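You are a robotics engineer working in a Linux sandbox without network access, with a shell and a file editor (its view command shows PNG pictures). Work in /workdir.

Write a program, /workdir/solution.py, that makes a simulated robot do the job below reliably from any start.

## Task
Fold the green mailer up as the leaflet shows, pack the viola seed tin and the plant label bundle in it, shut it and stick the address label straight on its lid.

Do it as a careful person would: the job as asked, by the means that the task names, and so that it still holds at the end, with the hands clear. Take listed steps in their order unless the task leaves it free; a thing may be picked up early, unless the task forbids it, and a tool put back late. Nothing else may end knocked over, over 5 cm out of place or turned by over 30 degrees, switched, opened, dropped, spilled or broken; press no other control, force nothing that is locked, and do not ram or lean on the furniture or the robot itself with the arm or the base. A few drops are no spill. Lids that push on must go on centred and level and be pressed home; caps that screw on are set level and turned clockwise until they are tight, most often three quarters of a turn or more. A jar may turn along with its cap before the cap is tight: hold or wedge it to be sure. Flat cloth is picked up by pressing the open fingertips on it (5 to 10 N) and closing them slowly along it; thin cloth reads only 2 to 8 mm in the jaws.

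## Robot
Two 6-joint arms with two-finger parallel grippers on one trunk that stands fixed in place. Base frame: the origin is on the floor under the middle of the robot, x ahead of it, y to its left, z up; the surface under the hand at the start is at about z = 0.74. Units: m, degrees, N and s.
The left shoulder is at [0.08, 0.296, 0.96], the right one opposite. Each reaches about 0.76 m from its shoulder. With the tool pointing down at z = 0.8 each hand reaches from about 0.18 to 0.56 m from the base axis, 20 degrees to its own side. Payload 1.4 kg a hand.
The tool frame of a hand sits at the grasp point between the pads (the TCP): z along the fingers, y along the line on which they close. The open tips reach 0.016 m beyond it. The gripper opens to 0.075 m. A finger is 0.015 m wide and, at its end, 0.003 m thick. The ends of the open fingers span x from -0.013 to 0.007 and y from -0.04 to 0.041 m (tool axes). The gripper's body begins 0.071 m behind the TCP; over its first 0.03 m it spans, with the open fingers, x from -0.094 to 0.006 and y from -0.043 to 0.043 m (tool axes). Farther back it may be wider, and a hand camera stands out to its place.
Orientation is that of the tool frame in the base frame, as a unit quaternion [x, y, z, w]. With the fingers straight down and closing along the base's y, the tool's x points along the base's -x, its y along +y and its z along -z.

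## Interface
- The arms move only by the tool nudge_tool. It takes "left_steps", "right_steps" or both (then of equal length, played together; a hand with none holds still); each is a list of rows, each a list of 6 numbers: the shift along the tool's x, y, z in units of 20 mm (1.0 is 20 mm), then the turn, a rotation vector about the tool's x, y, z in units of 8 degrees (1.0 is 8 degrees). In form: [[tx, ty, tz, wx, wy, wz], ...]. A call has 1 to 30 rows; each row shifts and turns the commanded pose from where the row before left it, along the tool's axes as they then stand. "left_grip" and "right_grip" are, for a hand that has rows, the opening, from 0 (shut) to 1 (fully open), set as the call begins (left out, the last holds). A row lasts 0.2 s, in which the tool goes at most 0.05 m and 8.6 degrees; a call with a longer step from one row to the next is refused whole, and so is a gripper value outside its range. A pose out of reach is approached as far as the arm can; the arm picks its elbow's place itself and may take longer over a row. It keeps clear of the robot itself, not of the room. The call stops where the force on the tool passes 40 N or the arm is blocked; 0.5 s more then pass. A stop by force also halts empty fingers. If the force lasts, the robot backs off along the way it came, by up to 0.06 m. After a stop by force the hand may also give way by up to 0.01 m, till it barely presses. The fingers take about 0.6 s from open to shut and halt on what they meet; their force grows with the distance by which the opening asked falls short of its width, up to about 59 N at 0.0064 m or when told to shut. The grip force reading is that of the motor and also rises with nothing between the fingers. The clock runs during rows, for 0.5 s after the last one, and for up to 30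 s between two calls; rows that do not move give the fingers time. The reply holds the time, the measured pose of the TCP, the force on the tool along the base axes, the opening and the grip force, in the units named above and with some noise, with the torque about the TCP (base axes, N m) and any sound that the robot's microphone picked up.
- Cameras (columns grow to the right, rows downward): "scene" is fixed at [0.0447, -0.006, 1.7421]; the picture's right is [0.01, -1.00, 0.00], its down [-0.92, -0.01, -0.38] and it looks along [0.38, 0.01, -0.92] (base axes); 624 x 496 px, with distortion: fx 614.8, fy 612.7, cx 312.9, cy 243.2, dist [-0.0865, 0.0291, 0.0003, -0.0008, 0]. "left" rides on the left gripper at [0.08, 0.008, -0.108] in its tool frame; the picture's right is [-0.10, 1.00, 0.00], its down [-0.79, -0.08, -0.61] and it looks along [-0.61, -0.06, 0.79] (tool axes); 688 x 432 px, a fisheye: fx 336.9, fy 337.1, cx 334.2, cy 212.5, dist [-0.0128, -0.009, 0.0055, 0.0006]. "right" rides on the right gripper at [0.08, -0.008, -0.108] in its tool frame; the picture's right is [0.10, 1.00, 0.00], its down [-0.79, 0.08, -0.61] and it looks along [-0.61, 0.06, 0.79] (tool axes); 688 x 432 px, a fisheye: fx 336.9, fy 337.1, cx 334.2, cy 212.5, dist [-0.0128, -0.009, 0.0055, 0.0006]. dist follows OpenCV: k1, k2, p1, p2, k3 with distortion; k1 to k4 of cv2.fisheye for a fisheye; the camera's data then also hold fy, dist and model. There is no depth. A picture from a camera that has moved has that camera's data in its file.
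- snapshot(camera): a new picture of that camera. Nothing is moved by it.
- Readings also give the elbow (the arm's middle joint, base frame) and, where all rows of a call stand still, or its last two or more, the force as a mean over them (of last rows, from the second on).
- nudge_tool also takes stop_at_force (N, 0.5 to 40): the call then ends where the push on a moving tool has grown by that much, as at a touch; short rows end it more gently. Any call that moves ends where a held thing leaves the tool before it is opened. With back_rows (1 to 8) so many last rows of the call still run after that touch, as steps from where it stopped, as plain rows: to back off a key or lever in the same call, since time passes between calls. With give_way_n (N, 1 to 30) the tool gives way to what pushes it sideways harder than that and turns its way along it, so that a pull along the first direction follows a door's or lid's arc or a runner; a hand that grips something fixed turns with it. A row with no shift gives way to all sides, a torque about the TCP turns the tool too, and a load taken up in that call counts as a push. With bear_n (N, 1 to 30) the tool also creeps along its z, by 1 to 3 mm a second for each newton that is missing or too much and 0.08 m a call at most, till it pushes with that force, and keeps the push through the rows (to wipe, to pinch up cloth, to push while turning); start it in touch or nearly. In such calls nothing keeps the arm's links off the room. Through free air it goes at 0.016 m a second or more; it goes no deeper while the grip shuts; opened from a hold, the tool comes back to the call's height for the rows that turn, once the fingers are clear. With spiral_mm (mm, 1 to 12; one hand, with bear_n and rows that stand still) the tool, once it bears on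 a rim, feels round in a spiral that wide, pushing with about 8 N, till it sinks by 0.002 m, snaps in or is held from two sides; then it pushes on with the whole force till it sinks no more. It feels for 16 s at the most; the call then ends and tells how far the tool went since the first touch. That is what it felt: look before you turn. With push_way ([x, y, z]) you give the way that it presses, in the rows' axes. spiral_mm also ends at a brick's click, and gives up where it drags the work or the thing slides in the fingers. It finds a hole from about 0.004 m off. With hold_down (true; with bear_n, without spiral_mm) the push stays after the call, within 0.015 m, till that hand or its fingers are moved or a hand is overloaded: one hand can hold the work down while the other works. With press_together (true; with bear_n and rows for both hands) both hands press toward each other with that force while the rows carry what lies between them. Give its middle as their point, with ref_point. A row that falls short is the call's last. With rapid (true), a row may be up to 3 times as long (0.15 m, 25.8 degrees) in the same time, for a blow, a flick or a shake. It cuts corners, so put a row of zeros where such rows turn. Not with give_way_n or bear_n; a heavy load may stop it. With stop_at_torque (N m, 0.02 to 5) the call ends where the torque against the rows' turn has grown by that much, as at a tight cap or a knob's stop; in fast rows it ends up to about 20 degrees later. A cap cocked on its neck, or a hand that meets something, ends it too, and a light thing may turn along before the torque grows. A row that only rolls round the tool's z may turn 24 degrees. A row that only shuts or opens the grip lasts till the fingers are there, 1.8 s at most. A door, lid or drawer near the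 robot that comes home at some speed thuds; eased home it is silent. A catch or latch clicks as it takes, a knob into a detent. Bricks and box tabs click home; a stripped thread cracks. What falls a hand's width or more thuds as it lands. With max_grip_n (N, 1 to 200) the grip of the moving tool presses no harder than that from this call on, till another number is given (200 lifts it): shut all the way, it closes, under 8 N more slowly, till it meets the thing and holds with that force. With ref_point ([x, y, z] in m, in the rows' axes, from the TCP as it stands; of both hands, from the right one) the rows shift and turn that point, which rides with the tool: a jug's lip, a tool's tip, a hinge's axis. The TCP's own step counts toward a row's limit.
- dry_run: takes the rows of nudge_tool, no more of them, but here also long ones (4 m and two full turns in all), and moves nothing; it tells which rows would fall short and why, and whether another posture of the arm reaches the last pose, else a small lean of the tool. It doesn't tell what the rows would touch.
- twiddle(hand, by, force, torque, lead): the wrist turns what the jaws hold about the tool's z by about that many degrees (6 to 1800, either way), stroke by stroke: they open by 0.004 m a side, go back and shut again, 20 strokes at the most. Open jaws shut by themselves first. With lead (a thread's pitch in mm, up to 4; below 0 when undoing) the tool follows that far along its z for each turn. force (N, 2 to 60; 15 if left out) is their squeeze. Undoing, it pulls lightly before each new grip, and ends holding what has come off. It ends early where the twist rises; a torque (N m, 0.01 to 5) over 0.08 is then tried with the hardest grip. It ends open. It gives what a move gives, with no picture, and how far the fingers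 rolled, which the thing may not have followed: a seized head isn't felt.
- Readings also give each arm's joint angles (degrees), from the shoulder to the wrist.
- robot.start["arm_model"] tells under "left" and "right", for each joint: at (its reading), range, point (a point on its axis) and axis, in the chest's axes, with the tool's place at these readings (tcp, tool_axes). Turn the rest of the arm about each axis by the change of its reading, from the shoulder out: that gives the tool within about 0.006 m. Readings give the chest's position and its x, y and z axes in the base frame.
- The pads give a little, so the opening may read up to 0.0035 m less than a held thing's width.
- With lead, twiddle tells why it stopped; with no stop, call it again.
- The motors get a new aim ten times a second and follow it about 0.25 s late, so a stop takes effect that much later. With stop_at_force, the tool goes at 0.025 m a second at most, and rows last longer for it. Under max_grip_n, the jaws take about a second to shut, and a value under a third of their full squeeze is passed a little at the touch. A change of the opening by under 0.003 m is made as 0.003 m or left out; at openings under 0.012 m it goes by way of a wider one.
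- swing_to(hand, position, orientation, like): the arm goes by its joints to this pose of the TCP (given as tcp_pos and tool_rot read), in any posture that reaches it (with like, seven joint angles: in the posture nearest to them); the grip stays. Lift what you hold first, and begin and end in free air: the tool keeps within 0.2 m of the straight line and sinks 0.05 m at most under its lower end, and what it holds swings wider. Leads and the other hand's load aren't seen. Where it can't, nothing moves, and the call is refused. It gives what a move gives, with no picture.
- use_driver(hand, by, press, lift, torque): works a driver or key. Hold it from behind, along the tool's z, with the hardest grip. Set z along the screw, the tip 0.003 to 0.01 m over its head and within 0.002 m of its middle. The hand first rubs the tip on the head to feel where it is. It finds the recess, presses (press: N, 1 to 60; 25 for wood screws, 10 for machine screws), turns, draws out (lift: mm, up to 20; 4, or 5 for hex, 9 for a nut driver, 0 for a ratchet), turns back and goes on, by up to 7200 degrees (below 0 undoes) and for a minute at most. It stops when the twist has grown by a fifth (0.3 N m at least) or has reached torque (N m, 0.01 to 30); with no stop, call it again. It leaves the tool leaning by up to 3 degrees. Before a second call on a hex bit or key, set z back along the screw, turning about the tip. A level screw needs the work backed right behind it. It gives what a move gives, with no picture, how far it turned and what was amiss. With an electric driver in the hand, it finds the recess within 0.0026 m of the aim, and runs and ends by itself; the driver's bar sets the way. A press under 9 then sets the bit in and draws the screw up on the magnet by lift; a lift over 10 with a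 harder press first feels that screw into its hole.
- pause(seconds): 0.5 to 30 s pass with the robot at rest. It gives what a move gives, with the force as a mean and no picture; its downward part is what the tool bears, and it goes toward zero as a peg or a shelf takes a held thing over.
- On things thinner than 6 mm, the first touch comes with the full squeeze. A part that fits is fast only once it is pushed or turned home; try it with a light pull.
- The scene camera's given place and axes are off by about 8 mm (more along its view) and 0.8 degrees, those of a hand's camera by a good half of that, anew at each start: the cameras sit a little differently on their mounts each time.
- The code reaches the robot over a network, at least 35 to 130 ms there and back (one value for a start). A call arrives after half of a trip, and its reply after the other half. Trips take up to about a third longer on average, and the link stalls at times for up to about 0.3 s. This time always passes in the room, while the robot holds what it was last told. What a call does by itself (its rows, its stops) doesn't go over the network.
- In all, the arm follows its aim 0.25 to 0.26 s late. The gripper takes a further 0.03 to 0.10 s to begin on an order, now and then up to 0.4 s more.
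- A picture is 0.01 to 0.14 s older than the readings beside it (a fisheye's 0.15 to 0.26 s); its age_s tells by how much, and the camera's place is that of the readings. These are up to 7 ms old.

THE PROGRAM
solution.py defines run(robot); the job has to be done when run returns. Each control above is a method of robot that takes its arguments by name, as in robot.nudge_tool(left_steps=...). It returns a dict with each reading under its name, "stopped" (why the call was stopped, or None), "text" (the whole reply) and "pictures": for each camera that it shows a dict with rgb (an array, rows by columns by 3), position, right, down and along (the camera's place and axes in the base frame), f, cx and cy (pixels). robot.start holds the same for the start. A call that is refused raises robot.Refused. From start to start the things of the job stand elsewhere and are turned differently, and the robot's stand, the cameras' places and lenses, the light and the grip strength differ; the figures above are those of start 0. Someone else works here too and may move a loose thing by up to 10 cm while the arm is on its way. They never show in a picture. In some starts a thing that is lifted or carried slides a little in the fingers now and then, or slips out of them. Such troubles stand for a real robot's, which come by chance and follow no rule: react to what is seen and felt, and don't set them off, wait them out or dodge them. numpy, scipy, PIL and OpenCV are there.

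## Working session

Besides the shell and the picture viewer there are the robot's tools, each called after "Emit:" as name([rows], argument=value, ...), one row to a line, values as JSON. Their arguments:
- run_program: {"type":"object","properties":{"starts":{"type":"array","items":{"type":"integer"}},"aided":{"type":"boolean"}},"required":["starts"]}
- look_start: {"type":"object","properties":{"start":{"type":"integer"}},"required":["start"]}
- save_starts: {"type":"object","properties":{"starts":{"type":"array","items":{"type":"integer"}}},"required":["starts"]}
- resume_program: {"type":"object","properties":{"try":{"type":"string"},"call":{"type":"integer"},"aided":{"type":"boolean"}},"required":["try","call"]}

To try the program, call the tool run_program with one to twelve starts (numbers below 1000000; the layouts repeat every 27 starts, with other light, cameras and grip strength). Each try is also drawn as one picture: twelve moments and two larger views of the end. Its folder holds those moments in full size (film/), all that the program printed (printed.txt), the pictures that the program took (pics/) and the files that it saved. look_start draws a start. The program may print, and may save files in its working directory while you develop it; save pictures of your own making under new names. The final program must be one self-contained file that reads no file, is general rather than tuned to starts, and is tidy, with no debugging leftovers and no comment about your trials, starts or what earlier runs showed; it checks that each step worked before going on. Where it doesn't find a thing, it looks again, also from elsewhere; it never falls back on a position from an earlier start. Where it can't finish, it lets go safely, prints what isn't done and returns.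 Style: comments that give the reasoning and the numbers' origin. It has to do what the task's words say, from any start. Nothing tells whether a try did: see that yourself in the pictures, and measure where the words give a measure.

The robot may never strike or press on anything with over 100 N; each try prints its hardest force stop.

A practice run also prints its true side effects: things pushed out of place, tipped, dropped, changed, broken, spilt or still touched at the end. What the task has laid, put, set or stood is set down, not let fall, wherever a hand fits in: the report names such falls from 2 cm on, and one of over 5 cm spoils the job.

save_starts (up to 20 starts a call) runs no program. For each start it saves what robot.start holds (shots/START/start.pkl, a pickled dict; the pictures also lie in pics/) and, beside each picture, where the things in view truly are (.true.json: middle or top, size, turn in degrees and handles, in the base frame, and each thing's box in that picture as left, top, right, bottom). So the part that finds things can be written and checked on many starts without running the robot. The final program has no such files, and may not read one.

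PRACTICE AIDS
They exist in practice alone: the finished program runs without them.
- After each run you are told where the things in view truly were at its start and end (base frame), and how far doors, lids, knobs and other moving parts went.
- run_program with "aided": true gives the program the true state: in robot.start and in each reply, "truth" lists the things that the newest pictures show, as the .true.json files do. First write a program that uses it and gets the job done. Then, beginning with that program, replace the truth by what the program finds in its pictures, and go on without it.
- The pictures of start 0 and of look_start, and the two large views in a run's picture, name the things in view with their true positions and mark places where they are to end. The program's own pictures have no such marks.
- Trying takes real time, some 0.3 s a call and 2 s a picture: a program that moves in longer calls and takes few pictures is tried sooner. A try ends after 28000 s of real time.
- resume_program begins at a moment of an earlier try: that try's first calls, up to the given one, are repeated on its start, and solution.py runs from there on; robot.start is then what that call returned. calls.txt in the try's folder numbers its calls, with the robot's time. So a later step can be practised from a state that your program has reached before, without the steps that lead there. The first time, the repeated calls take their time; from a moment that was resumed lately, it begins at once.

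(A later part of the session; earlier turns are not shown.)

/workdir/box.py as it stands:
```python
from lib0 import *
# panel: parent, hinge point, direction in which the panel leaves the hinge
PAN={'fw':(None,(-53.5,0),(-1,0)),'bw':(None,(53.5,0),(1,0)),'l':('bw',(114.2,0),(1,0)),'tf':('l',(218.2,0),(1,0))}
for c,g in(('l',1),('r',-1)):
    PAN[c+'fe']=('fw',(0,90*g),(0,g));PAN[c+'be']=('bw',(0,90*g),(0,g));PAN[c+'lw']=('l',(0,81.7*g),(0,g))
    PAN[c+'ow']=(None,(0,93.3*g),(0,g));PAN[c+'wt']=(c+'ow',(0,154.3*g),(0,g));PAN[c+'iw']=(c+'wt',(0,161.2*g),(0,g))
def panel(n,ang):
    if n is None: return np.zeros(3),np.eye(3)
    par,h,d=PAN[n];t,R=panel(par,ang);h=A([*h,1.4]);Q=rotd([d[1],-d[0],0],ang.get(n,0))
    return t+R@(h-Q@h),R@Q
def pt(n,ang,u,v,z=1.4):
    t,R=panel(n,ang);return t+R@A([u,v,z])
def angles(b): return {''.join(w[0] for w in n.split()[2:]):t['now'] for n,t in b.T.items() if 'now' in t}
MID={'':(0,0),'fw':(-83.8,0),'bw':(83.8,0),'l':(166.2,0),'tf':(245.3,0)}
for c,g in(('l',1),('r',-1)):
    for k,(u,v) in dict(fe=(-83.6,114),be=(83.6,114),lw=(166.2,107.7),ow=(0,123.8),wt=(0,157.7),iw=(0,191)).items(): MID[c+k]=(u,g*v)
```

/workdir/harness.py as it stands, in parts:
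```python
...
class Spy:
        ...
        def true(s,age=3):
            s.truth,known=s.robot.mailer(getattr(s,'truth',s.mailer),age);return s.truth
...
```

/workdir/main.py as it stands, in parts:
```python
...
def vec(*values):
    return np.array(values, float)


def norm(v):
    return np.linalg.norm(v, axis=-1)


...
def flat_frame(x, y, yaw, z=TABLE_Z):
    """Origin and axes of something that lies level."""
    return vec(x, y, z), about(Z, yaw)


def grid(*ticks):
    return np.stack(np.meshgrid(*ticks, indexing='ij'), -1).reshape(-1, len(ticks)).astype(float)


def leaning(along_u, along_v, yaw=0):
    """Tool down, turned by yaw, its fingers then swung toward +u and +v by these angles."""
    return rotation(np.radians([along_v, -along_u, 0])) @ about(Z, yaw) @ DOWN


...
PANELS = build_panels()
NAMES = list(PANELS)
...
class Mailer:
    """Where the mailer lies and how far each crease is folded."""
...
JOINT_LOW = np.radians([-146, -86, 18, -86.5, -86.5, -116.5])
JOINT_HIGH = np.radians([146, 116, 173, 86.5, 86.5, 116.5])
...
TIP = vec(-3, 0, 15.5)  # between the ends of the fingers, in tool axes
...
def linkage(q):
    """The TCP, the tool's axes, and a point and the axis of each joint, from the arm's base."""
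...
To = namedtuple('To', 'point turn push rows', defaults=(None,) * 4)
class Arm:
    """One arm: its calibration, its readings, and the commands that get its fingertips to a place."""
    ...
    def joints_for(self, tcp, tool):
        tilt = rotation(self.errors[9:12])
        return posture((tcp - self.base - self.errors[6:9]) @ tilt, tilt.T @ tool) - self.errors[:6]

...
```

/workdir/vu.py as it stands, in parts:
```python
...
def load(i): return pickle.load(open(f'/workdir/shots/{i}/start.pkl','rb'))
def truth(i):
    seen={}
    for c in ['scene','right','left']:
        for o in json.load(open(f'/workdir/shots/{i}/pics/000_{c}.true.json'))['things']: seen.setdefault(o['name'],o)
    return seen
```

```bash
cd /workdir && cat geo.py | head -80; cat vu.py; cat dev.py; cat last.sh; python - <<'E'
import json
for t in json.load(open('/workdir/shots/18/pics/000_scene.true.json')) if False else []: print(t)
E
ls shots/18 shots/18/pics
```

```text
from lib1 import *
from box import *
POLY={None:[(-53.5,-93.3),(53.5,-93.3),(53.5,93.3),(-53.5,93.3)],'fw':[(-113.5,-90),(-53.5,-90),(-53.5,90),(-113.5,90)],'bw':[(53.5,-90),(114.2,-90),(114.2,90),(53.5,90)],
 'l':[(114.2,-81.7),(218.2,-81.7),(218.2,81.7),(114.2,81.7)],'tf':[(218.2,-77),(254,-77),(267,-72),(272.4,-58),(272.4,58),(267,72),(254,77),(218.2,77)]}
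for c,g in(('l',1),('r',-1)):
    H=dict(fe=[(-56,90),(-111.5,90),(-110,114),(-95.5,138),(-56,138)],be=[(56,90),(111.5,90),(110,114),(95.5,138),(56,138)],lw=[(117,81.7),(210.5,81.7),(192.5,133.7),(160,133.7),(141.5,120.5),(125,103.5),(117.5,90)],
      ow=[(-54.7,93.3),(54.7,93.3),(54.7,154.3),(-54.7,154.3)],wt=[(-50.3,154.3),(50.3,154.3),(50.3,161.2),(-50.3,161.2)],iw=[(-50.3,161.2),(50.3,161.2),(47.5,219),(-47.5,219)])
    for k,P in H.items(): POLY[c+k]=[(u,g*v) for u,v in P]
def grid(xs,ys,zs): return np.stack(np.meshgrid(xs,ys,zs,indexing='ij'),-1).reshape(-1,3)
ls=np.linspace
def handpts(gap):
    F=[]
    for d in ls(0,87,13):
        for sg in(1,-1):
            for x in ls(5,-10-65*d/87,2+int(d/10)):
                for t in(0,3+(min(22,43-gap/2+8)-3)*d/87): F.append([x,sg*(gap/2+t),16-d,0])
    F=A(F);out={'tip':F[F[:,2]>0],'finger':F[F[:,2]<=0]}
    out['body']=np.c_[grid(ls(-94,6,9),ls(-45,45,9),[-71,-86,-101,-115]),np.zeros(324)]
    out['wrist']=A([[-44,0,z,32] for z in(-130,-150,-170,-190)],float)
    out['cam']=A([[88,0,-118,25]]+[[x,0,-120,7] for x in(10,25,40,55)],float)
    return out
def pdist(P,poly):
    poly=A(poly,float);a=poly;d=np.roll(poly,-1,0)-a
    t=np.clip(((P[:,None,:2]-a)*d).sum(2)/(d*d).sum(1),0,1);e=np.linalg.norm(P[:,None,:2]-a-t[...,None]*d,axis=2).min(1)
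    c=d[:,0]*(P[:,None,1]-a[:,1])-d[:,1]*(P[:,None,0]-a[:,0]);e[(c>=0).all(1)|(c<=0).all(1)]=0
    return np.hypot(e,P[:,2]-1.4)-1.4
S18=pickle.load(open('/workdir/shots/18/start.pkl','rb'));KK={h:Kin(S18['arm_model'][h]) for h in('left','right')}
def reach(h,p,R,x=0.36,y=0,tip=TIP,yaw=0):
    K=KK[h];Z=rotd([0,0,1],yaw);R=Z@R;P=A([x,y,0.74])+Z@A(p)/1000-R@tip
    w=P-0.17*R[:,2]-0.044*R[:,0];az=np.arctan2(w[1]-K.pt[0][1],w[0]-0.06);best=None
    for j7 in(0,1.3,-1.3):
        q,e=K.ik(P,R,A([-az,0.6,1.7,0.3,1.57,j7]),it=40)
        if best is None or e<best[1]-1e-4: best=(q,e)
        if e<1e-4: break
    q,e=best;lo=K.lim[:,0].copy();lo[2]=np.radians(22)
    return q,e,np.degrees(np.minimum(q-lo,K.lim[:,1]-q)).min() if e<1e-3 else -e*1000
def cloud(h,p,R,gap=0,tip=TIP,x=0.36):
    o=A(p,float)-R@tip*1000;out={k:np.c_[P[:,:3]@R.T+o,P[:,3]] for k,P in handpts(gap).items()}
    q,e,m=reach(h,p,R,x,0,tip);Pj=(KK[h].fk(q,True)[3]-[x,0,0.74])*1000
    if e<1e-3: out['arm']=A([[*(Pj[i]+(Pj[i+1]-Pj[i])*t),36] for i in(2,3) for t in ls(0,1,8)])
    if e<1e-3:
        ax=KK[h].fk(q,True)[2][3:,4];J0=KK[h].fk(KK[h].ik(A([.35,.3 if h=='left' else -.3,.8]),DOWN)[0],True)[2][3:,4]
        out['motor']=A([[*(Pj[4]+ax*np.sign(J0[0])*t),30] for t in (30,50,70)])
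    return out
def clear(C,ang,skip=(),lim=8,table=True):
    res=[]
    for n,poly in POLY.items():
        t,R=panel(n,ang)
        if abs(R[2,2])>0.999 and abs(t[2])<0.5: continue
        for k,P in C.items():
            if (k,n) in skip or n in skip: continue
            d=(pdist((P[:,:3]-t)@R,poly)-P[:,3]).min()
            if d<lim: res.append((round(float(d)),k,n))
    if table:
        for k,P in C.items():
            d=(P[:,2]-P[:,3]).min()-3
            if k not in('tip','finger') and d<lim: res.append((round(float(d)),k,'table'))
    return sorted(res)
def between(C,D):
    a=np.vstack(list(C.values()));b=np.vstack(list(D.values()))
    from scipy.spatial.distance import cdist
    return (cdist(a[:,:3],b[:,:3])-a[:,3,None]-b[None,:,3]).min()
def body(C,x=0.36):
    P=np.vstack([v for k,v in C.items()]);X=P[:,0]+x*1000;Z=P[:,2]+740
    return (np.hypot(np.maximum(X-110,0),np.maximum(Z-915,0))-P[:,3]).min()
def report(tag,h,p,R,ang,gap=0,tip=TIP,other=None,skip=(),xs=(0.31,0.37,0.44)):
    C=cloud(h,p,R,gap,tip)
    print(tag,'IK',[round(reach(h,p,R,x,0,tip)[2]) for x in xs],'body',round(body(cloud(h,p,R,gap,tip,xs[0]),xs[0])),'' if other is None else f'other {between(C,other):.0f}',' '.join(f'{k}/{n}:{d}' for d,k,n in clear(C,ang,skip)))
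    return C
def tilted(az,tilt,roll=0):
    """wrist lies toward azimuth az (0 = +u, 90 = +v, 180 = robot), tilt from vertical; roll 0 = camera underneath"""
    return rotd([0,0,1],az-180)@rotd([0,1,0],-tilt)@DOWN@rotd([0,0,1],-roll)
import pickle, json, numpy as np, cv2
from PIL import Image
def proj(cam,P):
    P=np.atleast_2d(P)-cam['position']
    x=P@cam['right'];y=P@cam['down'];z=P@cam['along']
    d=cam.get('dist',[0]*5)
    if cam.get('model')=='fisheye':
        r=np.hypot(x,y)+1e-12;th=np.arctan2(r,z)
        td=th*(1+d[0]*th**2+d[1]*th**4+d[2]*th**6+d[3]*th**8)
        u,v=x/r*td,y/r*td
    else:
        a,b=x/z,y/z;r2=a*a+b*b;k=1+d[0]*r2+d[1]*r2**2+d[4]*r2**3
        u=a*k+2*d[2]*a*b+d[3]*(r2+2*a*a);v=b*k+d[2]*(r2+2*b*b)+2*d[3]*a*b
    return np.stack([cam['f']*u+cam['cx'],cam.get('fy',cam['f'])*v+cam['cy']],-1)
def load(i): return pickle.load(open(f'/workdir/shots/{i}/start.pkl','rb'))
def truth(i):
    seen={}
    for c in ['scene','right','left']:
        for o in json.load(open(f'/workdir/shots/{i}/pics/000_{c}.true.json'))['things']: seen.setdefault(o['name'],o)
    return seen
import sys; sys.path.insert(0,'/workdir')
from lib0 import *
def pics(run):
    L=pickle.load(open(f'/workdir/runs/{run}/logs.pkl','rb')); out=[]
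    for i,l in enumerate(L):
        if l[0]=='snapshot':
            c=l[1]['camera']; out.append((i+1,c,l[2]['pictures'][c],l[4]))
    return out
def rect(cam,T,ur=(-0.14,0.30),vr=(-0.25,0.25),res=0.0004,z=0.003):
    u=np.arange(ur[1],ur[0],-res);v=np.arange(vr[1],vr[0],-res)
    U,V=np.meshgrid(u,v,indexing='ij');P=np.stack([U.ravel(),V.ravel(),np.full(U.size,z)],1)@T[1].T+T[0]
    px=project(cam,P).astype(np.float32).reshape(*U.shape,2)
    return cv2.remap(cam['rgb'],px[...,0],px[...,1],cv2.INTER_CUBIC)
def save(im,f='/workdir/v/a.png'): cv2.imwrite(f,im[...,::-1])
def tile(ims,cols):
    h=max(i.shape[0] for i in ims);w=max(i.shape[1] for i in ims)
    ims=[np.pad(i,((0,h-i.shape[0]),(0,w-i.shape[1]),(0,0))) for i in ims]
    while len(ims)%cols: ims.append(np.zeros((h,w,3),np.uint8))
    return np.vstack([np.hstack(ims[i:i+cols]) for i in range(0,len(ims),cols)])
ls -d /workdir/runs/* | sort | tail -${1:-1} | head -1
shots/18:
pics
start.pkl

shots/18/pics:
000_left.json
000_left.png
000_left.true.json
000_right.json
000_right.png
000_right.true.json
000_scene.json
000_scene.png
000_scene.true.json
```

```bash
cd /workdir && cat exp/e58.py exp/e59.py; cat runs/086_start18/log.txt | tail -8 | cut -c1-260; ls runs/086_start18 runs/086_start18/pics | head -40
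```

```text
import sys; sys.path.insert(0,'/workdir')
from pipe import *
def run(robot):
    b=Bot1(robot,ck='/workdir/v/072z.ck');b.M=(A([0.3715,0.0058,0.74]),rotd([0,0,1],3.7))
    def st(t):
        b.snap('right');b.rep('right',t);L=b.T['address label'];b.say('   ',np.round(b.L(A(L['centre']),np.eye(3),np.zeros(3))[0]),L['yaw'],L['tilt'],L['foot_top_z'],L['size'],b.T['green mailer lid']['centre'])
    Rt=lambda t:tilted(180,t,90)
    def P(a,tau,up=0,L=70):
        t=np.radians(a);return A([41.5-L*np.cos(t),-19,61+L*np.sin(t)+up]),Rt(tau)
    b.go(right=[([0,-150,200],Rt(50)),P(37,58,40),P(37,58,10)],step=30,still=1);st('over')
    b.go(right=[P(37,58,-1)],step=4,still=1);st('touch')
    b.go(right=[P(28,60,-1),P(18,62,-1,69)],step=4,still=1);st('half')
    b.go(right=[P(10,62,-1,69),P(4,62,-1,69)],step=4,still=1);st('down');b.ck('a')
    p=b.aim('right')[0];R=Rt(62);y=R[:,1]*np.sign(R[2,1])
    b.go(right=[(p+6*y,None,None,2)],right_grip=12/75,still=2);st('open')
    b.go(right=[(p+6*y+[-12,0,1],)],step=4,still=1);st('back')
    b.go(right=[(p+6*y+[-35,0,2],)],step=4,still=1);st('out');b.ck('b')
    b.go(right=[(p+[-50,0,50],)],step=20,still=1);st('up')
    b.snap('scene')
    b.dump()
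import sys; sys.path.insert(0,'/workdir')
from pipe import *
def run(robot):
    b=Bot1(robot,ck='/workdir/v/073a.ck')
    def st(t):
        b.snap('right');b.rep('right',t);L=b.T['address label'];b.say('   ',np.round(b.L(A(L['centre']),np.eye(3),np.zeros(3))[0]),L['yaw'],L['tilt'],L['foot_top_z'],L['size'],b.T['green mailer lid']['centre'],b.arm['left'].F)
    Rt=lambda t:tilted(180,t,90);RL=Vr(-5,30)
    b.go(left=[([20,120,160],RL),([8,-15,100],),([8,-15,68],),([8,-15,60],None,None,3),(None,None,[0,0,-10],3)],left_grip=0);b.rep('left');st('pin');b.ck('a')
    p=b.aim('right')[0];R=Rt(62);y=R[:,1]*np.sign(R[2,1])
    b.go(right=[(p+6*y,None,None,2)],right_grip=12/75,still=2);st('open')
    for d in(8,16,26,40):
        b.go(right=[(p+6*y+[-d,0,0],)],step=4,still=1);st(d)
    b.ck('b')
    b.go(right=[(p+[-60,0,30],)],step=20,still=1);st('up')
    b.dump()
313   down fw=88 bw=89 l=4 lfe=90 rfe=93 lbe=90 rbe=94 llw=-4 low=90 row=90 lwt=81 rwt=99 liw=99 riw=48 | d [-2.  1.] -0.7 L[ 0 87  7][-10   9 -10]g8.8 R[ 4 78 24][5 1 7]g35.7
315   squeezed fw=89 bw=89 lfe=90 rfe=90 lbe=90 rbe=90 llw=-4 low=90 row=90 lwt=82 rwt=69 liw=99 riw=111 | d [-2.  5.] 0.1 L[ 0 89  7][-11  12 -10]g8.8 R[ 7 89 26][ 7 -1 11]g8.5
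  ! 317 heard: click, click
318   10 fw=88 bw=89 lfe=90 rfe=90 lbe=90 rbe=90 llw=-4 low=90 row=90 lwt=82 rwt=81 liw=99 riw=100 | d [-2.  4.] 0.2 L[ 0 89  7][-11  12 -10]g8.8 R[ 5 89 22][ 5 -1  8]g9.2
320   16 fw=89 bw=89 l=4 lfe=90 rfe=90 lbe=90 rbe=90 llw=-4 low=90 row=90 lwt=82 rwt=82 liw=99 riw=99 | d [-2.  4.] 0.2 L[-1 89  7][-11  12 -10]g8.8 R[ 3 89 14][ 3 -1  0]g9.2
322   22 fw=88 bw=89 l=4 lfe=90 rfe=90 lbe=90 rbe=90 llw=-4 low=90 row=90 lwt=82 rwt=84 liw=99 riw=96 | d [-2.  4.] -0.1 L[-1 89  7][-11  11 -10]g8.8 R[-1 92  1][ -1   2 -13]g9.5
== checkpoint side2 call 323 clock 563.3
326 LOOK [389.7  32.2   6.9] fw=88 bw=88 l=5 lfe=90 rfe=90 lbe=90 rbe=90 llw=-4 low=90 row=90 lwt=82 rwt=84 liw=99 riw=96
runs/086_start18:
calls.txt
film
film.png
log.txt
logs.pkl
looks.pkl
pics
printed.txt
raised.ck
seated.ck
side1.ck
side2.ck
solution.py

runs/086_start18/pics:
243_right.json
243_right.png
247_scene.json
247_scene.png
248_left.json
248_left.png
249_right.json
249_right.png
251_scene.json
251_scene.png
253_scene.json
253_scene.png
254_left.json
254_left.png
255_right.json
255_right.png
259_scene.json
259_scene.png
261_scene.json
261_scene.png
265_scene.json
265_scene.png
266_left.json
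266_left.png
```

```bash
cd /workdir && cat > geo2.py <<'E'
"dev: clearance and reach of key poses, with the program's own kinematics"
import sys;sys.path.insert(0,'/workdir')
from main import *
import pickle
np.set_printoptions(suppress=True,linewidth=200,precision=1)
S18=pickle.load(open('/workdir/shots/18/start.pkl','rb'));ARM={h:Arm(h,S18) for h in('left','right')};LA,RA=ARM.values()
ls=np.linspace
def handpts(gap):
    F=[]
    for d in ls(0,87,15):
        th=np.interp(d,[0,20,40,60,70,87],[3,7,12,20,23,23])
        for sg in(1,-1):
            for x in ls(5,-10-65*d/87,2+int(d/10)):
                for t in(0,th): F.append([x,sg*(gap/2+t),16-d,0])
    F=np.array(F);out={'tip':F[F[:,2]>0],'finger':F[F[:,2]<=0]}
    out['body']=np.c_[grid(ls(-94,6,9),ls(-45,45,9),[-71,-86,-101,-115]),np.zeros(324)]
    out['wrist']=np.array([[-44,0,z,32] for z in(-130,-150,-170,-190)],float)
    out['cam']=np.array([[88,0,-118,25]]+[[x,0,-120,7] for x in(10,25,40,55)],float)
    return out
def pdist(P,poly):
    a=np.array(poly,float);d=np.roll(a,-1,0)-a
    t=np.clip(((P[:,None,:2]-a)*d).sum(2)/(d*d).sum(1),0,1);e=np.linalg.norm(P[:,None,:2]-a-t[...,None]*d,axis=2).min(1)
    c=d[:,0]*(P[:,None,1]-a[:,1])-d[:,1]*(P[:,None,0]-a[:,0]);e[(c>=0).all(1)|(c<=0).all(1)]=0
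    return np.hypot(e,P[:,2]-1.4)-1.4
def joints(arm,step,frame,tip=TIP):
    o,ax=frame;ax=ax@arm.mirror;tool=ax@step.turn@arm.mirror
    return arm.joints_for(o+ax@step.point-tool@arm.mirror@tip,tool)
def margin(q): return np.degrees(np.minimum(q-JOINT_LOW,JOINT_HIGH-q))
def cloud(arm,step,frame,gap=0,tip=TIP):
    q=joints(arm,step,frame,tip);o,ax=frame;ax=ax@arm.mirror;tool=ax@step.turn@arm.mirror;tcp=o+ax@step.point-tool@arm.mirror@tip
    out={k:np.c_[P[:,:3]@tool.T+tcp,P[:,3]] for k,P in handpts(gap).items()}
    _,_,Pj,A=linkage(q);Pj=Pj+arm.base
    out['arm']=np.array([[*(Pj[i]+(Pj[i+1]-Pj[i])*t),36] for i in(2,3) for t in ls(0,1,8)])
    out['motor']=np.array([[*(Pj[4]+A[4]*t),30] for t in (30,50,70)])
    return out,q
def clear(C,m,skip=(),lim=8):
    res=[]
    for i,n in enumerate(NAMES):
        t,R=m.shifts[i],m.turns[i]
        if R[2,2]>0.999 and abs(t[2]-740)<0.5: continue
        for k,P in C.items():
            if (k,n) in skip or n in skip: continue
            d=(pdist((P[:,:3]-t)@R,PANELS[n].outline)-P[:,3]).min()
            if d<lim: res.append((round(float(d)),k,n))
    for k,P in C.items():
        d=(P[:,2]-P[:,3]).min()-743
        if k not in('tip','finger') and d<lim: res.append((round(float(d)),k,'table'))
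    return sorted(res)
def between(C,D):
    from scipy.spatial.distance import cdist
    a=np.vstack(list(C.values()));b=np.vstack(list(D.values()))
    return (cdist(a[:,:3],b[:,:3])-a[:,3,None]-b[None,:,3]).min()
def body(C):
    P=np.vstack([v for k,v in C.items() if k!='arm'])
    return (np.hypot(np.maximum(P[:,0]-150,0),np.maximum(P[:,2]-880,0))-P[:,3]).min()
def report(tag,arm,step,m,gap=0,tip=TIP,other=None,skip=(),lim=8):
    C,q=cloud(arm,step,m.frame,gap,tip);mg=margin(q)
    print(tag,f'IK {mg.min():.0f}(j{mg.argmin()}) body {body(C):.0f}','' if other is None else f'other {between(C,other):.0f}',' '.join(f'{k}/{n}:{d}' for d,k,n in clear(C,m,skip,lim)))
    return C
def both(**a): return {**a,**{k+'_r':v for k,v in a.items() if k+'_r' in PANELS}}
TRAY=both(front=88,back=88,front_ear=90,back_ear=90,outer=90,top=82,inner=98,lid=4)
E
cat > g18.py <<'E'
from geo2 import *
sk=[n for n in NAMES if 'ear' in n]
for pose in [(390,30,7),(390,0,0),(390,0,25),(350,0,0)]:
  m=Mailer(pose,TRAY);print(pose)
  for yaw in (90,-90):
    for lu,lv,u,v in[(0,0,-5,-25),(12,0,13,0),(12,0,13,-20),(15,0,15,0),(15,15,15,0),(15,-15,15,0),(20,0,15,0)]:
        report(f' tin yaw{yaw} lean{lu},{lv} u{u} v{v}',LA,To(vec(u,v,12),leaning(lu,lv,yaw)),m,60,skip=sk)
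E
python g18.py
```

```text
(390, 30, 7)
 tin yaw90 lean0,0 u-5 v-25 IK -19(j5) body 177  motor/tuck:-25 motor/lid:-2 finger/front:3 finger/lid:5
 tin yaw90 lean12,0 u13 v0 IK -18(j5) body 171  motor/tuck:-5 finger/lid:3 finger/front:5 tip/back:7 finger/back:8
 tin yaw90 lean12,0 u13 v-20 IK -20(j5) body 174  motor/tuck:-3 finger/lid:3 finger/front:5 tip/back:7 finger/back:8
 tin yaw90 lean15,0 u15 v0 IK -18(j5) body 167  finger/front:2 motor/tuck:3 finger/lid:5 tip/back:6 finger/back:8
 tin yaw90 lean15,15 u15 v0 IK -24(j5) body 169  finger/front:1 finger/lid:5 tip/back:5 finger/back:7 motor/tuck:8
 tin yaw90 lean15,-15 u15 v0 IK -14(j5) body 167  finger/front:-1 finger/inner:0 motor/tuck:0 body/inner:1 body/top:1 finger/top:1 body/outer:2 finger/outer:2 finger/lid:3 finger/wing:4 finger/back:5 tip/back:5 body/front:6
 tin yaw90 lean20,0 u15 v0 IK -19(j5) body 158  finger/front:0 tip/back:7
 tin yaw-90 lean0,0 u-5 v-25 IK 33(j3) body 185  finger/front:3 finger/lid:5 finger/wing_r:5 motor/tuck:7
 tin yaw-90 lean12,0 u13 v0 IK 49(j3) body 181  finger/lid:3 finger/front:5 motor/tuck:7 tip/back:7 finger/back:8
 tin yaw-90 lean12,0 u13 v-20 IK 46(j3) body 184  finger/lid:3 finger/wing_r:4 finger/front:5 tip/back:7 finger/back:8
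 tin yaw-90 lean15,0 u15 v0 IK 53(j3) body 177  finger/front:2 finger/lid:5 tip/back:6 finger/back:8
 tin yaw-90 lean15,15 u15 v0 IK 30(j3) body 181  finger/front:-1 finger/inner_r:0 body/inner_r:1 body/top_r:1 finger/top_r:1 body/outer_r:2 finger/outer_r:2 finger/lid:3 finger/wing_r:4 finger/back:5 tip/back:5 body/front:6
 tin yaw-90 lean15,-15 u15 v0 IK 66(j2) body 174  finger/front:1 finger/lid:5 tip/back:5 finger/back:7
 tin yaw-90 lean20,0 u15 v0 IK 58(j3) body 168  finger/front:0 tip/back:7
(390, 0, 0)
 tin yaw90 lean0,0 u-5 v-25 IK -15(j5) body 182  motor/tuck:-28 motor/lid:-3 finger/front:3 finger/lid:5
 tin yaw90 lean12,0 u13 v0 IK -13(j5) body 182  motor/tuck:-9 finger/lid:3 finger/front:5 tip/back:7 finger/back:8
 tin yaw90 lean12,0 u13 v-20 IK -15(j5) body 182  motor/tuck:-7 finger/lid:3 finger/front:5 tip/back:7 finger/back:8
 tin yaw90 lean15,0 u15 v0 IK -14(j5) body 178  motor/tuck:0 finger/front:2 finger/lid:5 tip/back:6 finger/back:8
 tin yaw90 lean15,15 u15 v0 IK -19(j5) body 175  finger/front:1 motor/tuck:4 finger/lid:5 tip/back:5 finger/back:7
 tin yaw90 lean15,-15 u15 v0 IK -10(j5) body 178  motor/tuck:-4 finger/front:-1 finger/inner:0 body/inner:1 body/top:1 finger/top:1 body/outer:2 finger/outer:2 finger/lid:3 finger/wing:4 finger/back:5 tip/back:5 body/front:6
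 tin yaw90 lean20,0 u15 v0 IK -14(j5) body 164  finger/front:0 tip/back:7
 tin yaw-90 lean0,0 u-5 v-25 IK 29(j3) body 182  finger/front:3 motor/tuck:3 finger/lid:5 finger/wing_r:5
 tin yaw-90 lean12,0 u13 v0 IK 47(j3) body 182  motor/tuck:2 finger/lid:3 finger/front:5 tip/back:7 finger/back:8
 tin yaw-90 lean12,0 u13 v-20 IK 44(j3) body 182  finger/lid:3 finger/wing_r:4 finger/front:5 tip/back:7 finger/back:8
 tin yaw-90 lean15,0 u15 v0 IK 51(j3) body 178  finger/front:2 finger/lid:5 tip/back:6 finger/back:8
 tin yaw-90 lean15,15 u15 v0 IK 29(j3) body 178  finger/front:-1 finger/inner_r:0 body/inner_r:1 body/top_r:1 finger/top_r:1 body/outer_r:2 finger/outer_r:2 finger/lid:3 finger/wing_r:4 finger/back:5 tip/back:5 body/front:6
 tin yaw-90 lean15,-15 u15 v0 IK 70(j3) body 175  finger/front:1 finger/lid:5 motor/tuck:5 tip/back:5 finger/back:7
 tin yaw-90 lean20,0 u15 v0 IK 57(j3) body 164  finger/front:0 tip/back:7
(390, 0, 25)
 tin yaw90 lean0,0 u-5 v-25 IK -41(j5) body 167  motor/tuck:-3 finger/front:3 finger/lid:5
 tin yaw90 lean12,0 u13 v0 IK -41(j5) body 149  finger/lid:3 finger/front:5 tip/back:7 finger/back:8
 tin yaw90 lean12,0 u13 v-20 IK -42(j5) body 157  finger/lid:3 finger/front:5 tip/back:7 finger/back:8
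 tin yaw90 lean15,0 u15 v0 IK -42(j5) body 145  finger/front:2 finger/lid:5 tip/back:6 finger/back:8
 tin yaw90 lean15,15 u15 v0 IK -47(j5) body 158  finger/front:1 finger/lid:5 tip/back:5 finger/back:7
 tin yaw90 lean15,-15 u15 v0 IK -39(j5) body 136  finger/front:-1 finger/inner:0 body/inner:1 body/top:1 finger/top:1 body/outer:2 finger/outer:2 finger/lid:3 finger/wing:4 finger/back:5 tip/back:5 body/front:6
 tin yaw90 lean20,0 u15 v0 IK -44(j5) body 136  finger/front:0 tip/back:7
 tin yaw-90 lean0,0 u-5 v-25 IK 24(j3) body 183  finger/front:3 finger/lid:5 finger/wing_r:5
 tin yaw-90 lean12,0 u13 v0 IK 38(j3) body 163  finger/lid:3 finger/front:5 tip/back:7 finger/back:8
 tin yaw-90 lean12,0 u13 v-20 IK 33(j3) body 172  finger/lid:3 finger/wing_r:4 finger/front:5 tip/back:7 finger/back:8
 tin yaw-90 lean15,0 u15 v0 IK 40(j3) body 159  finger/front:2 finger/lid:5 tip/back:6 finger/back:8
 tin yaw-90 lean15,15 u15 v0 IK 5(j3) body 173  finger/front:-1 finger/inner_r:0 body/inner_r:1 body/top_r:1 finger/top_r:1 body/outer_r:2 finger/outer_r:2 finger/lid:3 finger/wing_r:4 finger/back:5 tip/back:5 body/front:6
 tin yaw-90 lean15,-15 u15 v0 IK 66(j3) body 149  finger/front:1 finger/lid:5 tip/back:5 finger/back:7
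 tin yaw-90 lean20,0 u15 v0 IK 43(j3) body 149  finger/front:0 tip/back:7
(350, 0, 0)
 tin yaw90 lean0,0 u-5 v-25 IK -18(j5) body 142  motor/tuck:-25 motor/lid:-3 finger/front:3 finger/lid:5
 tin yaw90 lean12,0 u13 v0 IK -17(j5) body 142  motor/tuck:-5 finger/lid:3 finger/front:5 tip/back:7 finger/back:8
 tin yaw90 lean12,0 u13 v-20 IK -19(j5) body 142  motor/tuck:-4 finger/lid:3 finger/front:5 tip/back:7 finger/back:8
 tin yaw90 lean15,0 u15 v0 IK -18(j5) body 138  finger/front:2 motor/tuck:3 finger/lid:5 tip/back:6 finger/back:8
 tin yaw90 lean15,15 u15 v0 IK -24(j5) body 135  finger/front:1 finger/lid:5 tip/back:5 finger/back:7 motor/tuck:8
 tin yaw90 lean15,-15 u15 v0 IK -13(j5) body 138  finger/front:-1 motor/tuck:-1 finger/inner:0 body/inner:1 body/top:1 finger/top:1 body/outer:2 finger/outer:2 finger/lid:3 finger/wing:4 finger/back:5 tip/back:5 body/front:6
 tin yaw90 lean20,0 u15 v0 IK -19(j5) body 126  finger/front:0 tip/back:7
 tin yaw-90 lean0,0 u-5 v-25 IK 35(j3) body 142  finger/front:3 finger/lid:5 finger/wing_r:5 motor/tuck:7
 tin yaw-90 lean12,0 u13 v0 IK 51(j3) body 142  finger/lid:3 finger/front:5 motor/tuck:7 tip/back:7 finger/back:8
 tin yaw-90 lean12,0 u13 v-20 IK 48(j3) body 142  finger/lid:3 finger/wing_r:4 finger/front:5 tip/back:7 finger/back:8
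 tin yaw-90 lean15,0 u15 v0 IK 54(j3) body 138  finger/front:2 finger/lid:5 tip/back:6 finger/back:8
 tin yaw-90 lean15,15 u15 v0 IK 33(j3) body 138  finger/front:-1 finger/inner_r:0 body/inner_r:1 body/top_r:1 finger/top_r:1 body/outer_r:2 finger/outer_r:2 finger/lid:3 finger/wing_r:4 finger/back:5 tip/back:5 body/front:6
 tin yaw-90 lean15,-15 u15 v0 IK 63(j2) body 135  finger/front:1 finger/lid:5 tip/back:5 finger/back:7
 tin yaw-90 lean20,0 u15 v0 IK 60(j3) body 126  finger/front:0 tip/back:7
```

```bash
cd /workdir && cat > g18.py <<'E'
from geo2 import *
sk=[n for n in NAMES if 'ear' in n]
def scores(step,m,gap):
    C,q=cloud(LA,step,m.frame,gap);c=clear(C,m,sk,60)
    return min([d for d,k,n in c if k in('motor','wrist','arm','cam')]+[60]),min([d for d,k,n in c if k in('tip','finger','body')]+[60]),round(margin(q).min())
ms=[Mailer(p,dict(TRAY,lid=l)) for p in[(390,0,0),(390,30,15),(390,30,30)] for l in (2,10)]
for tag,gap,cands in(('tin',59,[(lu,lv,u,v,-90) for lu,u in((12,13),(18,18)) for lv in(-35,-20,0,8) for v in(0,-20)]),('tinA',59,[(0,lv,-4,v,-90) for lv in(-35,-20,0,8) for v in(0,-20)]),
   ('bundle',26,[(-5,lv,-26,v,-90) for lv in(-35,-20,0,12) for v in(0,-15)]+[(25,0,34,0,-90),(25,-15,34,0,-90)])):
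    for lu,lv,u,v,yaw in cands:
        print(tag,lu,lv,u,v,[scores(To(vec(u,v,12),leaning(lu,0)@DOWN@leaning(0,lv,yaw)),m,gap) for m in ms])
E
python g18.py
```

```text
tin 12 -35 13 0 [(-1, 1, 58), (-23, -1, 58), (11, 1, 49), (-11, -1, 49), (27, 1, 47), (5, -1, 47)]
tin 12 -35 13 -20 [(1, 1, 61), (-21, -1, 61), (12, 1, 53), (-10, -1, 53), (12, 1, 52), (6, -1, 52)]
tin 12 -20 13 0 [(2, 3, 68), (-20, 0, 68), (13, 3, 63), (-9, 0, 63), (29, 3, 64), (7, 0, 64)]
tin 12 -20 13 -20 [(3, 3, 70), (-19, 0, 70), (15, 3, 68), (-7, 0, 68), (19, 3, 70), (8, 0, 70)]
tin 12 0 13 0 [(6, 4, 47), (-10, 1, 47), (20, 4, 47), (4, 1, 47), (36, 4, 41), (18, 1, 41)]
tin 12 0 13 -20 [(20, 4, 44), (5, 1, 44), (31, 4, 43), (15, 1, 43), (39, 4, 37), (22, 1, 37)]
tin 12 8 13 0 [(19, 3, 36), (9, 0, 36), (27, 3, 34), (18, 0, 34), (38, 3, 26), (19, 0, 26)]
tin 12 8 13 -20 [(25, -1, 31), (19, -1, 31), (32, -1, 29), (22, -1, 29), (38, -1, 20), (22, -1, 20)]
tin 18 -35 18 0 [(14, 1, 53), (-7, 0, 53), (26, 1, 46), (4, 0, 46), (29, 1, 45), (19, 0, 45)]
tin 18 -35 18 -20 [(12, 1, 57), (-6, 0, 57), (12, 1, 50), (5, 0, 50), (12, 1, 50), (12, 0, 50)]
tin 18 -20 18 0 [(18, 1, 65), (-4, 1, 65), (28, 1, 60), (7, 1, 60), (28, 1, 62), (23, 1, 62)]
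tin 18 -20 18 -20 [(17, 1, 69), (-2, 1, 69), (17, 1, 65), (9, 1, 65), (17, 1, 68), (17, 1, 68)]
tin 18 0 18 0 [(20, 2, 54), (2, 2, 54), (34, 2, 52), (17, 2, 52), (49, 2, 44), (33, 2, 44)]
tin 18 0 18 -20 [(32, 2, 51), (17, 2, 51), (45, 2, 48), (28, 2, 48), (49, 2, 40), (35, 2, 40)]
tin 18 8 18 0 [(29, 1, 43), (20, 1, 43), (37, 1, 39), (28, 1, 39), (47, 1, 29), (32, 1, 29)]
tin 18 8 18 -20 [(34, -1, 38), (27, -1, 38), (42, -1, 34), (34, -1, 34), (47, -1, 23), (34, -1, 23)]
tinA 0 -35 -4 0 [(-25, 0, 59), (-30, -1, 59), (-13, 0, 55), (-28, -1, 55), (4, 0, 50), (-17, -1, 50)]
tinA 0 -35 -4 -20 [(-23, 0, 59), (-28, -1, 59), (-11, 0, 59), (-30, -1, 59), (5, 0, 55), (-16, -1, 55)]
tinA 0 -20 -4 0 [(-24, 2, 58), (-30, -1, 58), (-12, 2, 65), (-29, -1, 65), (4, 2, 68), (-18, -1, 68)]
tinA 0 -20 -4 -20 [(-22, 2, 56), (-28, -1, 56), (-11, 2, 63), (-30, -1, 63), (5, 2, 66), (-17, -1, 66)]
tinA 0 0 -4 0 [(-13, 5, 33), (-25, 1, 33), (1, 5, 36), (-16, 1, 36), (14, 5, 35), (-4, 1, 35)]
tinA 0 0 -4 -20 [(2, 5, 30), (-10, 1, 30), (12, 5, 33), (-4, 1, 33), (21, 5, 31), (0, 1, 31)]
tinA 0 8 -4 0 [(3, 2, 22), (-6, 1, 22), (9, 2, 24), (-1, 1, 24), (20, 2, 20), (0, 1, 20)]
tinA 0 8 -4 -20 [(10, 2, 17), (3, 1, 17), (16, 2, 18), (3, 1, 18), (23, 2, 14), (4, 1, 14)]
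bundle -5 -35 -26 0 [(-19, -1, 56), (-24, -1, 56), (-6, -1, 54), (-28, -1, 54), (12, -1, 50), (-10, -1, 50)]
bundle -5 -35 -26 -15 [(-17, -1, 57), (-25, -1, 57), (-5, -1, 57), (-26, -1, 57), (13, -1, 54), (-9, -1, 54)]
bundle -5 -20 -26 0 [(-18, 2, 54), (-24, 2, 54), (-6, 2, 62), (-28, 2, 62), (11, 2, 67), (-11, 2, 67)]
bundle -5 -20 -26 -15 [(-17, 2, 53), (-25, 2, 53), (-5, 2, 61), (-26, 2, 61), (11, 2, 65), (-11, 2, 65)]
bundle -5 0 -26 0 [(-8, 4, 30), (-18, 4, 30), (6, 4, 34), (-9, 4, 34), (20, 4, 34), (3, 4, 34)]
bundle -5 0 -26 -15 [(5, 4, 27), (-10, 4, 27), (14, 4, 31), (0, 4, 31), (26, 4, 30), (6, 4, 30)]
bundle -5 12 -26 0 [(1, 1, 12), (-5, 1, 12), (10, 1, 14), (2, 1, 14), (23, 1, 11), (8, 1, 11)]
bundle -5 12 -26 -15 [(5, -1, 7), (0, -1, 7), (15, -1, 10), (8, -1, 10), (28, -1, 4), (13, -1, 4)]
bundle 25 0 34 0 [(26, 4, 62), (8, 4, 62), (39, 4, 58), (22, 4, 58), (43, 4, 48), (38, 4, 48)]
bundle 25 -15 34 0 [(26, 3, 66), (4, 3, 66), (27, 3, 63), (15, 3, 63), (27, 3, 67), (27, 3, 67)]
```

```bash
cd /workdir && python - <<'E'
from vu import *
T=truth(18)
for k,v in T.items():
    if 'mailer' not in k or 'inside' in k: print(k,{a:b for a,b in v.items() if a not in('name','box')})
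E
cat > g19.py <<'E'
from geo2 import *
from vu import truth
for i in range(27):
    T=truth(i);s=f'{i:2d} '
    for n in('viola seed tin','plant label bundle'):
        if n not in T: s+=' unseen ';continue
        t=T[n];c=np.array(t['centre'])*1000;yaw=t['yaw']+(0 if t['size'][0]>t['size'][1] else 90)
        r=[]
        for pitch,roll in((0,0),(15,0),(30,0),(-10,0),(0,12),(0,24),(20,15)):
            r.append(round(max(margin(joints(LA,To(vec(0,0,9),leaning(pitch,0)@DOWN@leaning(0,sg*roll)),flat_frame(c[0],c[1],yaw+f))).min() for f in(0,180) for sg in(1,-1))))
        s+=f'{n[:5]} {c[0]:.0f},{c[1]:.0f} y{yaw:.0f} {r} '
    print(s)
E
python g19.py
```

```text
viola seed tin {'centre': [0.336, 0.333, 0.748], 'size': [0.085, 0.055, 0.017], 'yaw': -84.0, 'tilt': 0, 'foot_top_z': [0.74, 0.757]}
green mailer inside {'top': [0.365, 0.027, 0.743], 'size': [0.142, 0.08], 'yaw': -80.0}
plant label bundle {'centre': [0.573, 0.271, 0.748], 'size': [0.12, 0.022, 0.016], 'yaw': 88.0, 'tilt': 0, 'foot_top_z': [0.74, 0.756]}
address label {'centre': [0.583, -0.3, 0.815], 'size': [0.06, 0.085, 0.0], 'yaw': -84.0, 'tilt': 0, 'foot_top_z': [0.814, 0.816]}
 0 viola 348,322 y-77 [43, 34, 24, 49, 41, 27, 25] plant 457,369 y-151 [40, 64, 50, 23, 46, 49, 61] 
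 1 viola 350,261 y-95 [37, 28, 17, 43, 36, 27, 27] plant 423,219 y-75 [48, 54, 49, 40, 59, 48, 43] 
 2 viola 429,368 y-160 [44, 59, 41, 28, 47, 47, 58] plant 458,235 y170 [39, 65, 48, 21, 39, 36, 63] 
 3 viola 291,385 y-10 [41, 27, 14, 50, 48, 43, 33] plant 489,293 y153 [35, 59, 58, 17, 44, 51, 62] 
 4 viola 356,216 y-117 [45, 37, 27, 50, 41, 25, 29] plant 564,184 y107 [1, 32, 47, 4, 38, 59, 62] 
 5 viola 370,423 y-71 [36, 28, 19, 41, 37, 29, 31] plant 398,319 y-26 [51, 50, 35, 37, 58, 56, 56] 
 6 viola 430,302 y36 [46, 59, 45, 33, 57, 61, 55] plant 597,277 y-156 [-35, 28, 60, -34, -22, -6, 55] 
 7 viola 314,444 y-5 [53, 38, 25, 45, 47, 42, 46] plant 495,250 y23 [33, 57, 62, 14, 43, 52, 64] 
 8 viola 523,278 y9 [25, 55, 66, -15, 29, 31, 68] plant 279,403 y143 [37, 29, 24, 43, 48, 36, 41] 
 9 viola 262,291 y75 [25, 21, 21, 29, 37, 40, 26] plant 440,319 y-145 [44, 62, 46, 30, 54, 62, 55] 
10 viola 427,393 y10 [44, 60, 42, 27, 44, 43, 57] plant 592,329 y-180 [-40, 34, 65, -60, -40, -43, 46] 
11 viola 385,247 y-30 [52, 47, 31, 38, 57, 58, 50] plant 567,110 y60 [-6, -7, 6, 4, 39, 41, 40] 
12 viola 335,412 y59 [54, 40, 27, 45, 47, 42, 48] plant 477,458 y-79 [37, 36, 30, 33, 42, 43, 40] 
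13 viola 361,480 y113 [41, 33, 25, 46, 42, 35, 37] plant 606,406 y-110 [-6, -12, 30, 2, -2, 42, 51] 
14 viola 407,384 y114 [43, 36, 28, 48, 45, 37, 40] plant 511,346 y97 [33, 27, 20, 35, 33, 33, 30] 
15 viola 273,470 y-131 [49, 32, 16, 45, 52, 49, 32] plant 537,429 y-106 [21, 39, 53, 3, 44, 63, 63] 
16 viola 441,274 y-28 [44, 62, 45, 28, 51, 56, 60] plant 472,398 y-174 [35, 62, 54, 16, 37, 37, 66] 
17 viola 374,387 y14 [52, 46, 29, 37, 51, 48, 42] plant 445,254 y43 [44, 60, 54, 33, 59, 58, 47] 
18 viola 336,333 y-84 [36, 26, 14, 42, 34, 29, 24] plant 573,271 y88 [21, 21, 17, 20, 33, 33, 31] 
19 viola 331,298 y172 [49, 32, 16, 45, 52, 50, 31] plant 542,203 y145 [11, 48, 71, -36, 27, 35, 68] 
20 viola 385,361 y-176 [51, 47, 30, 36, 52, 51, 45] plant 570,198 y178 [-28, 41, 67, -53, -22, -21, 55] 
21 viola 247,427 y122 [29, 27, 13, 31, 37, 35, 18] plant 462,414 y-141 [37, 61, 54, 19, 44, 50, 60] 
22 viola 336,322 y127 [46, 37, 30, 52, 46, 31, 47] plant 521,248 y28 [27, 52, 68, -5, 40, 51, 71] 
23 viola 405,265 y66 [51, 44, 37, 47, 49, 37, 38] plant 557,219 y-26 [-12, 46, 69, -44, 10, 20, 64] 
24 viola 335,320 y-94 [42, 33, 23, 45, 41, 29, 24] plant 439,267 y76 [41, 35, 27, 45, 43, 42, 39] 
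25 viola 472,281 y-87 [38, 31, 24, 41, 39, 39, 35] plant 269,278 y-33 [33, 18, 5, 42, 38, 46, 24] 
26 viola 284,469 y-146 [52, 34, 18, 44, 53, 54, 32] plant 423,414 y161 [45, 62, 48, 31, 55, 64, 53] 
```

```bash
cd /workdir && cat exp/e57.py; cat runs/072*/printed.txt | cut -c1-200 | head -30; cat runs/069*/printed.txt | cut -c1-220 | head -30
```

```text
import sys; sys.path.insert(0,'/workdir')
from pipe import *
def run(robot):
    b=Bot1(robot,ck='/workdir/v/070x.ck');M=b.M
    b.M=(A([0.583,-0.3,0.815]),rotd([0,0,1],6))
    def st(t):
        b.snap('right');b.rep('right',t);L=b.T['address label'];F=b.T.get('label feeder',{});b.say('   ',L['centre'],L['yaw'],L['tilt'],L['foot_top_z'],L['size'],F.get('centre'),b.r['right_grip_force'])
    R=tilted(180,42,90);b.go(right=[([-110,0,60],R)],right_grip=0.45,step=40);b.say(np.degrees(b.arm['right'].q),R[:,0])
    b.go(right=[([-75,0,2],),([-25,0,0],)],step=10,still=1);st('at')
    b.go(right=[(None,)],right_grip=0,max_grip_n=20,still=6);st('shut');b.ck('y')
    for p in([-30,0,15],[-35,0,40],[-50,0,80],[-70,0,120]):
        b.go(right=[(p,)],step=10,still=1);st('up')
    b.snap('scene');b.ck('z')
    b.dump()
```

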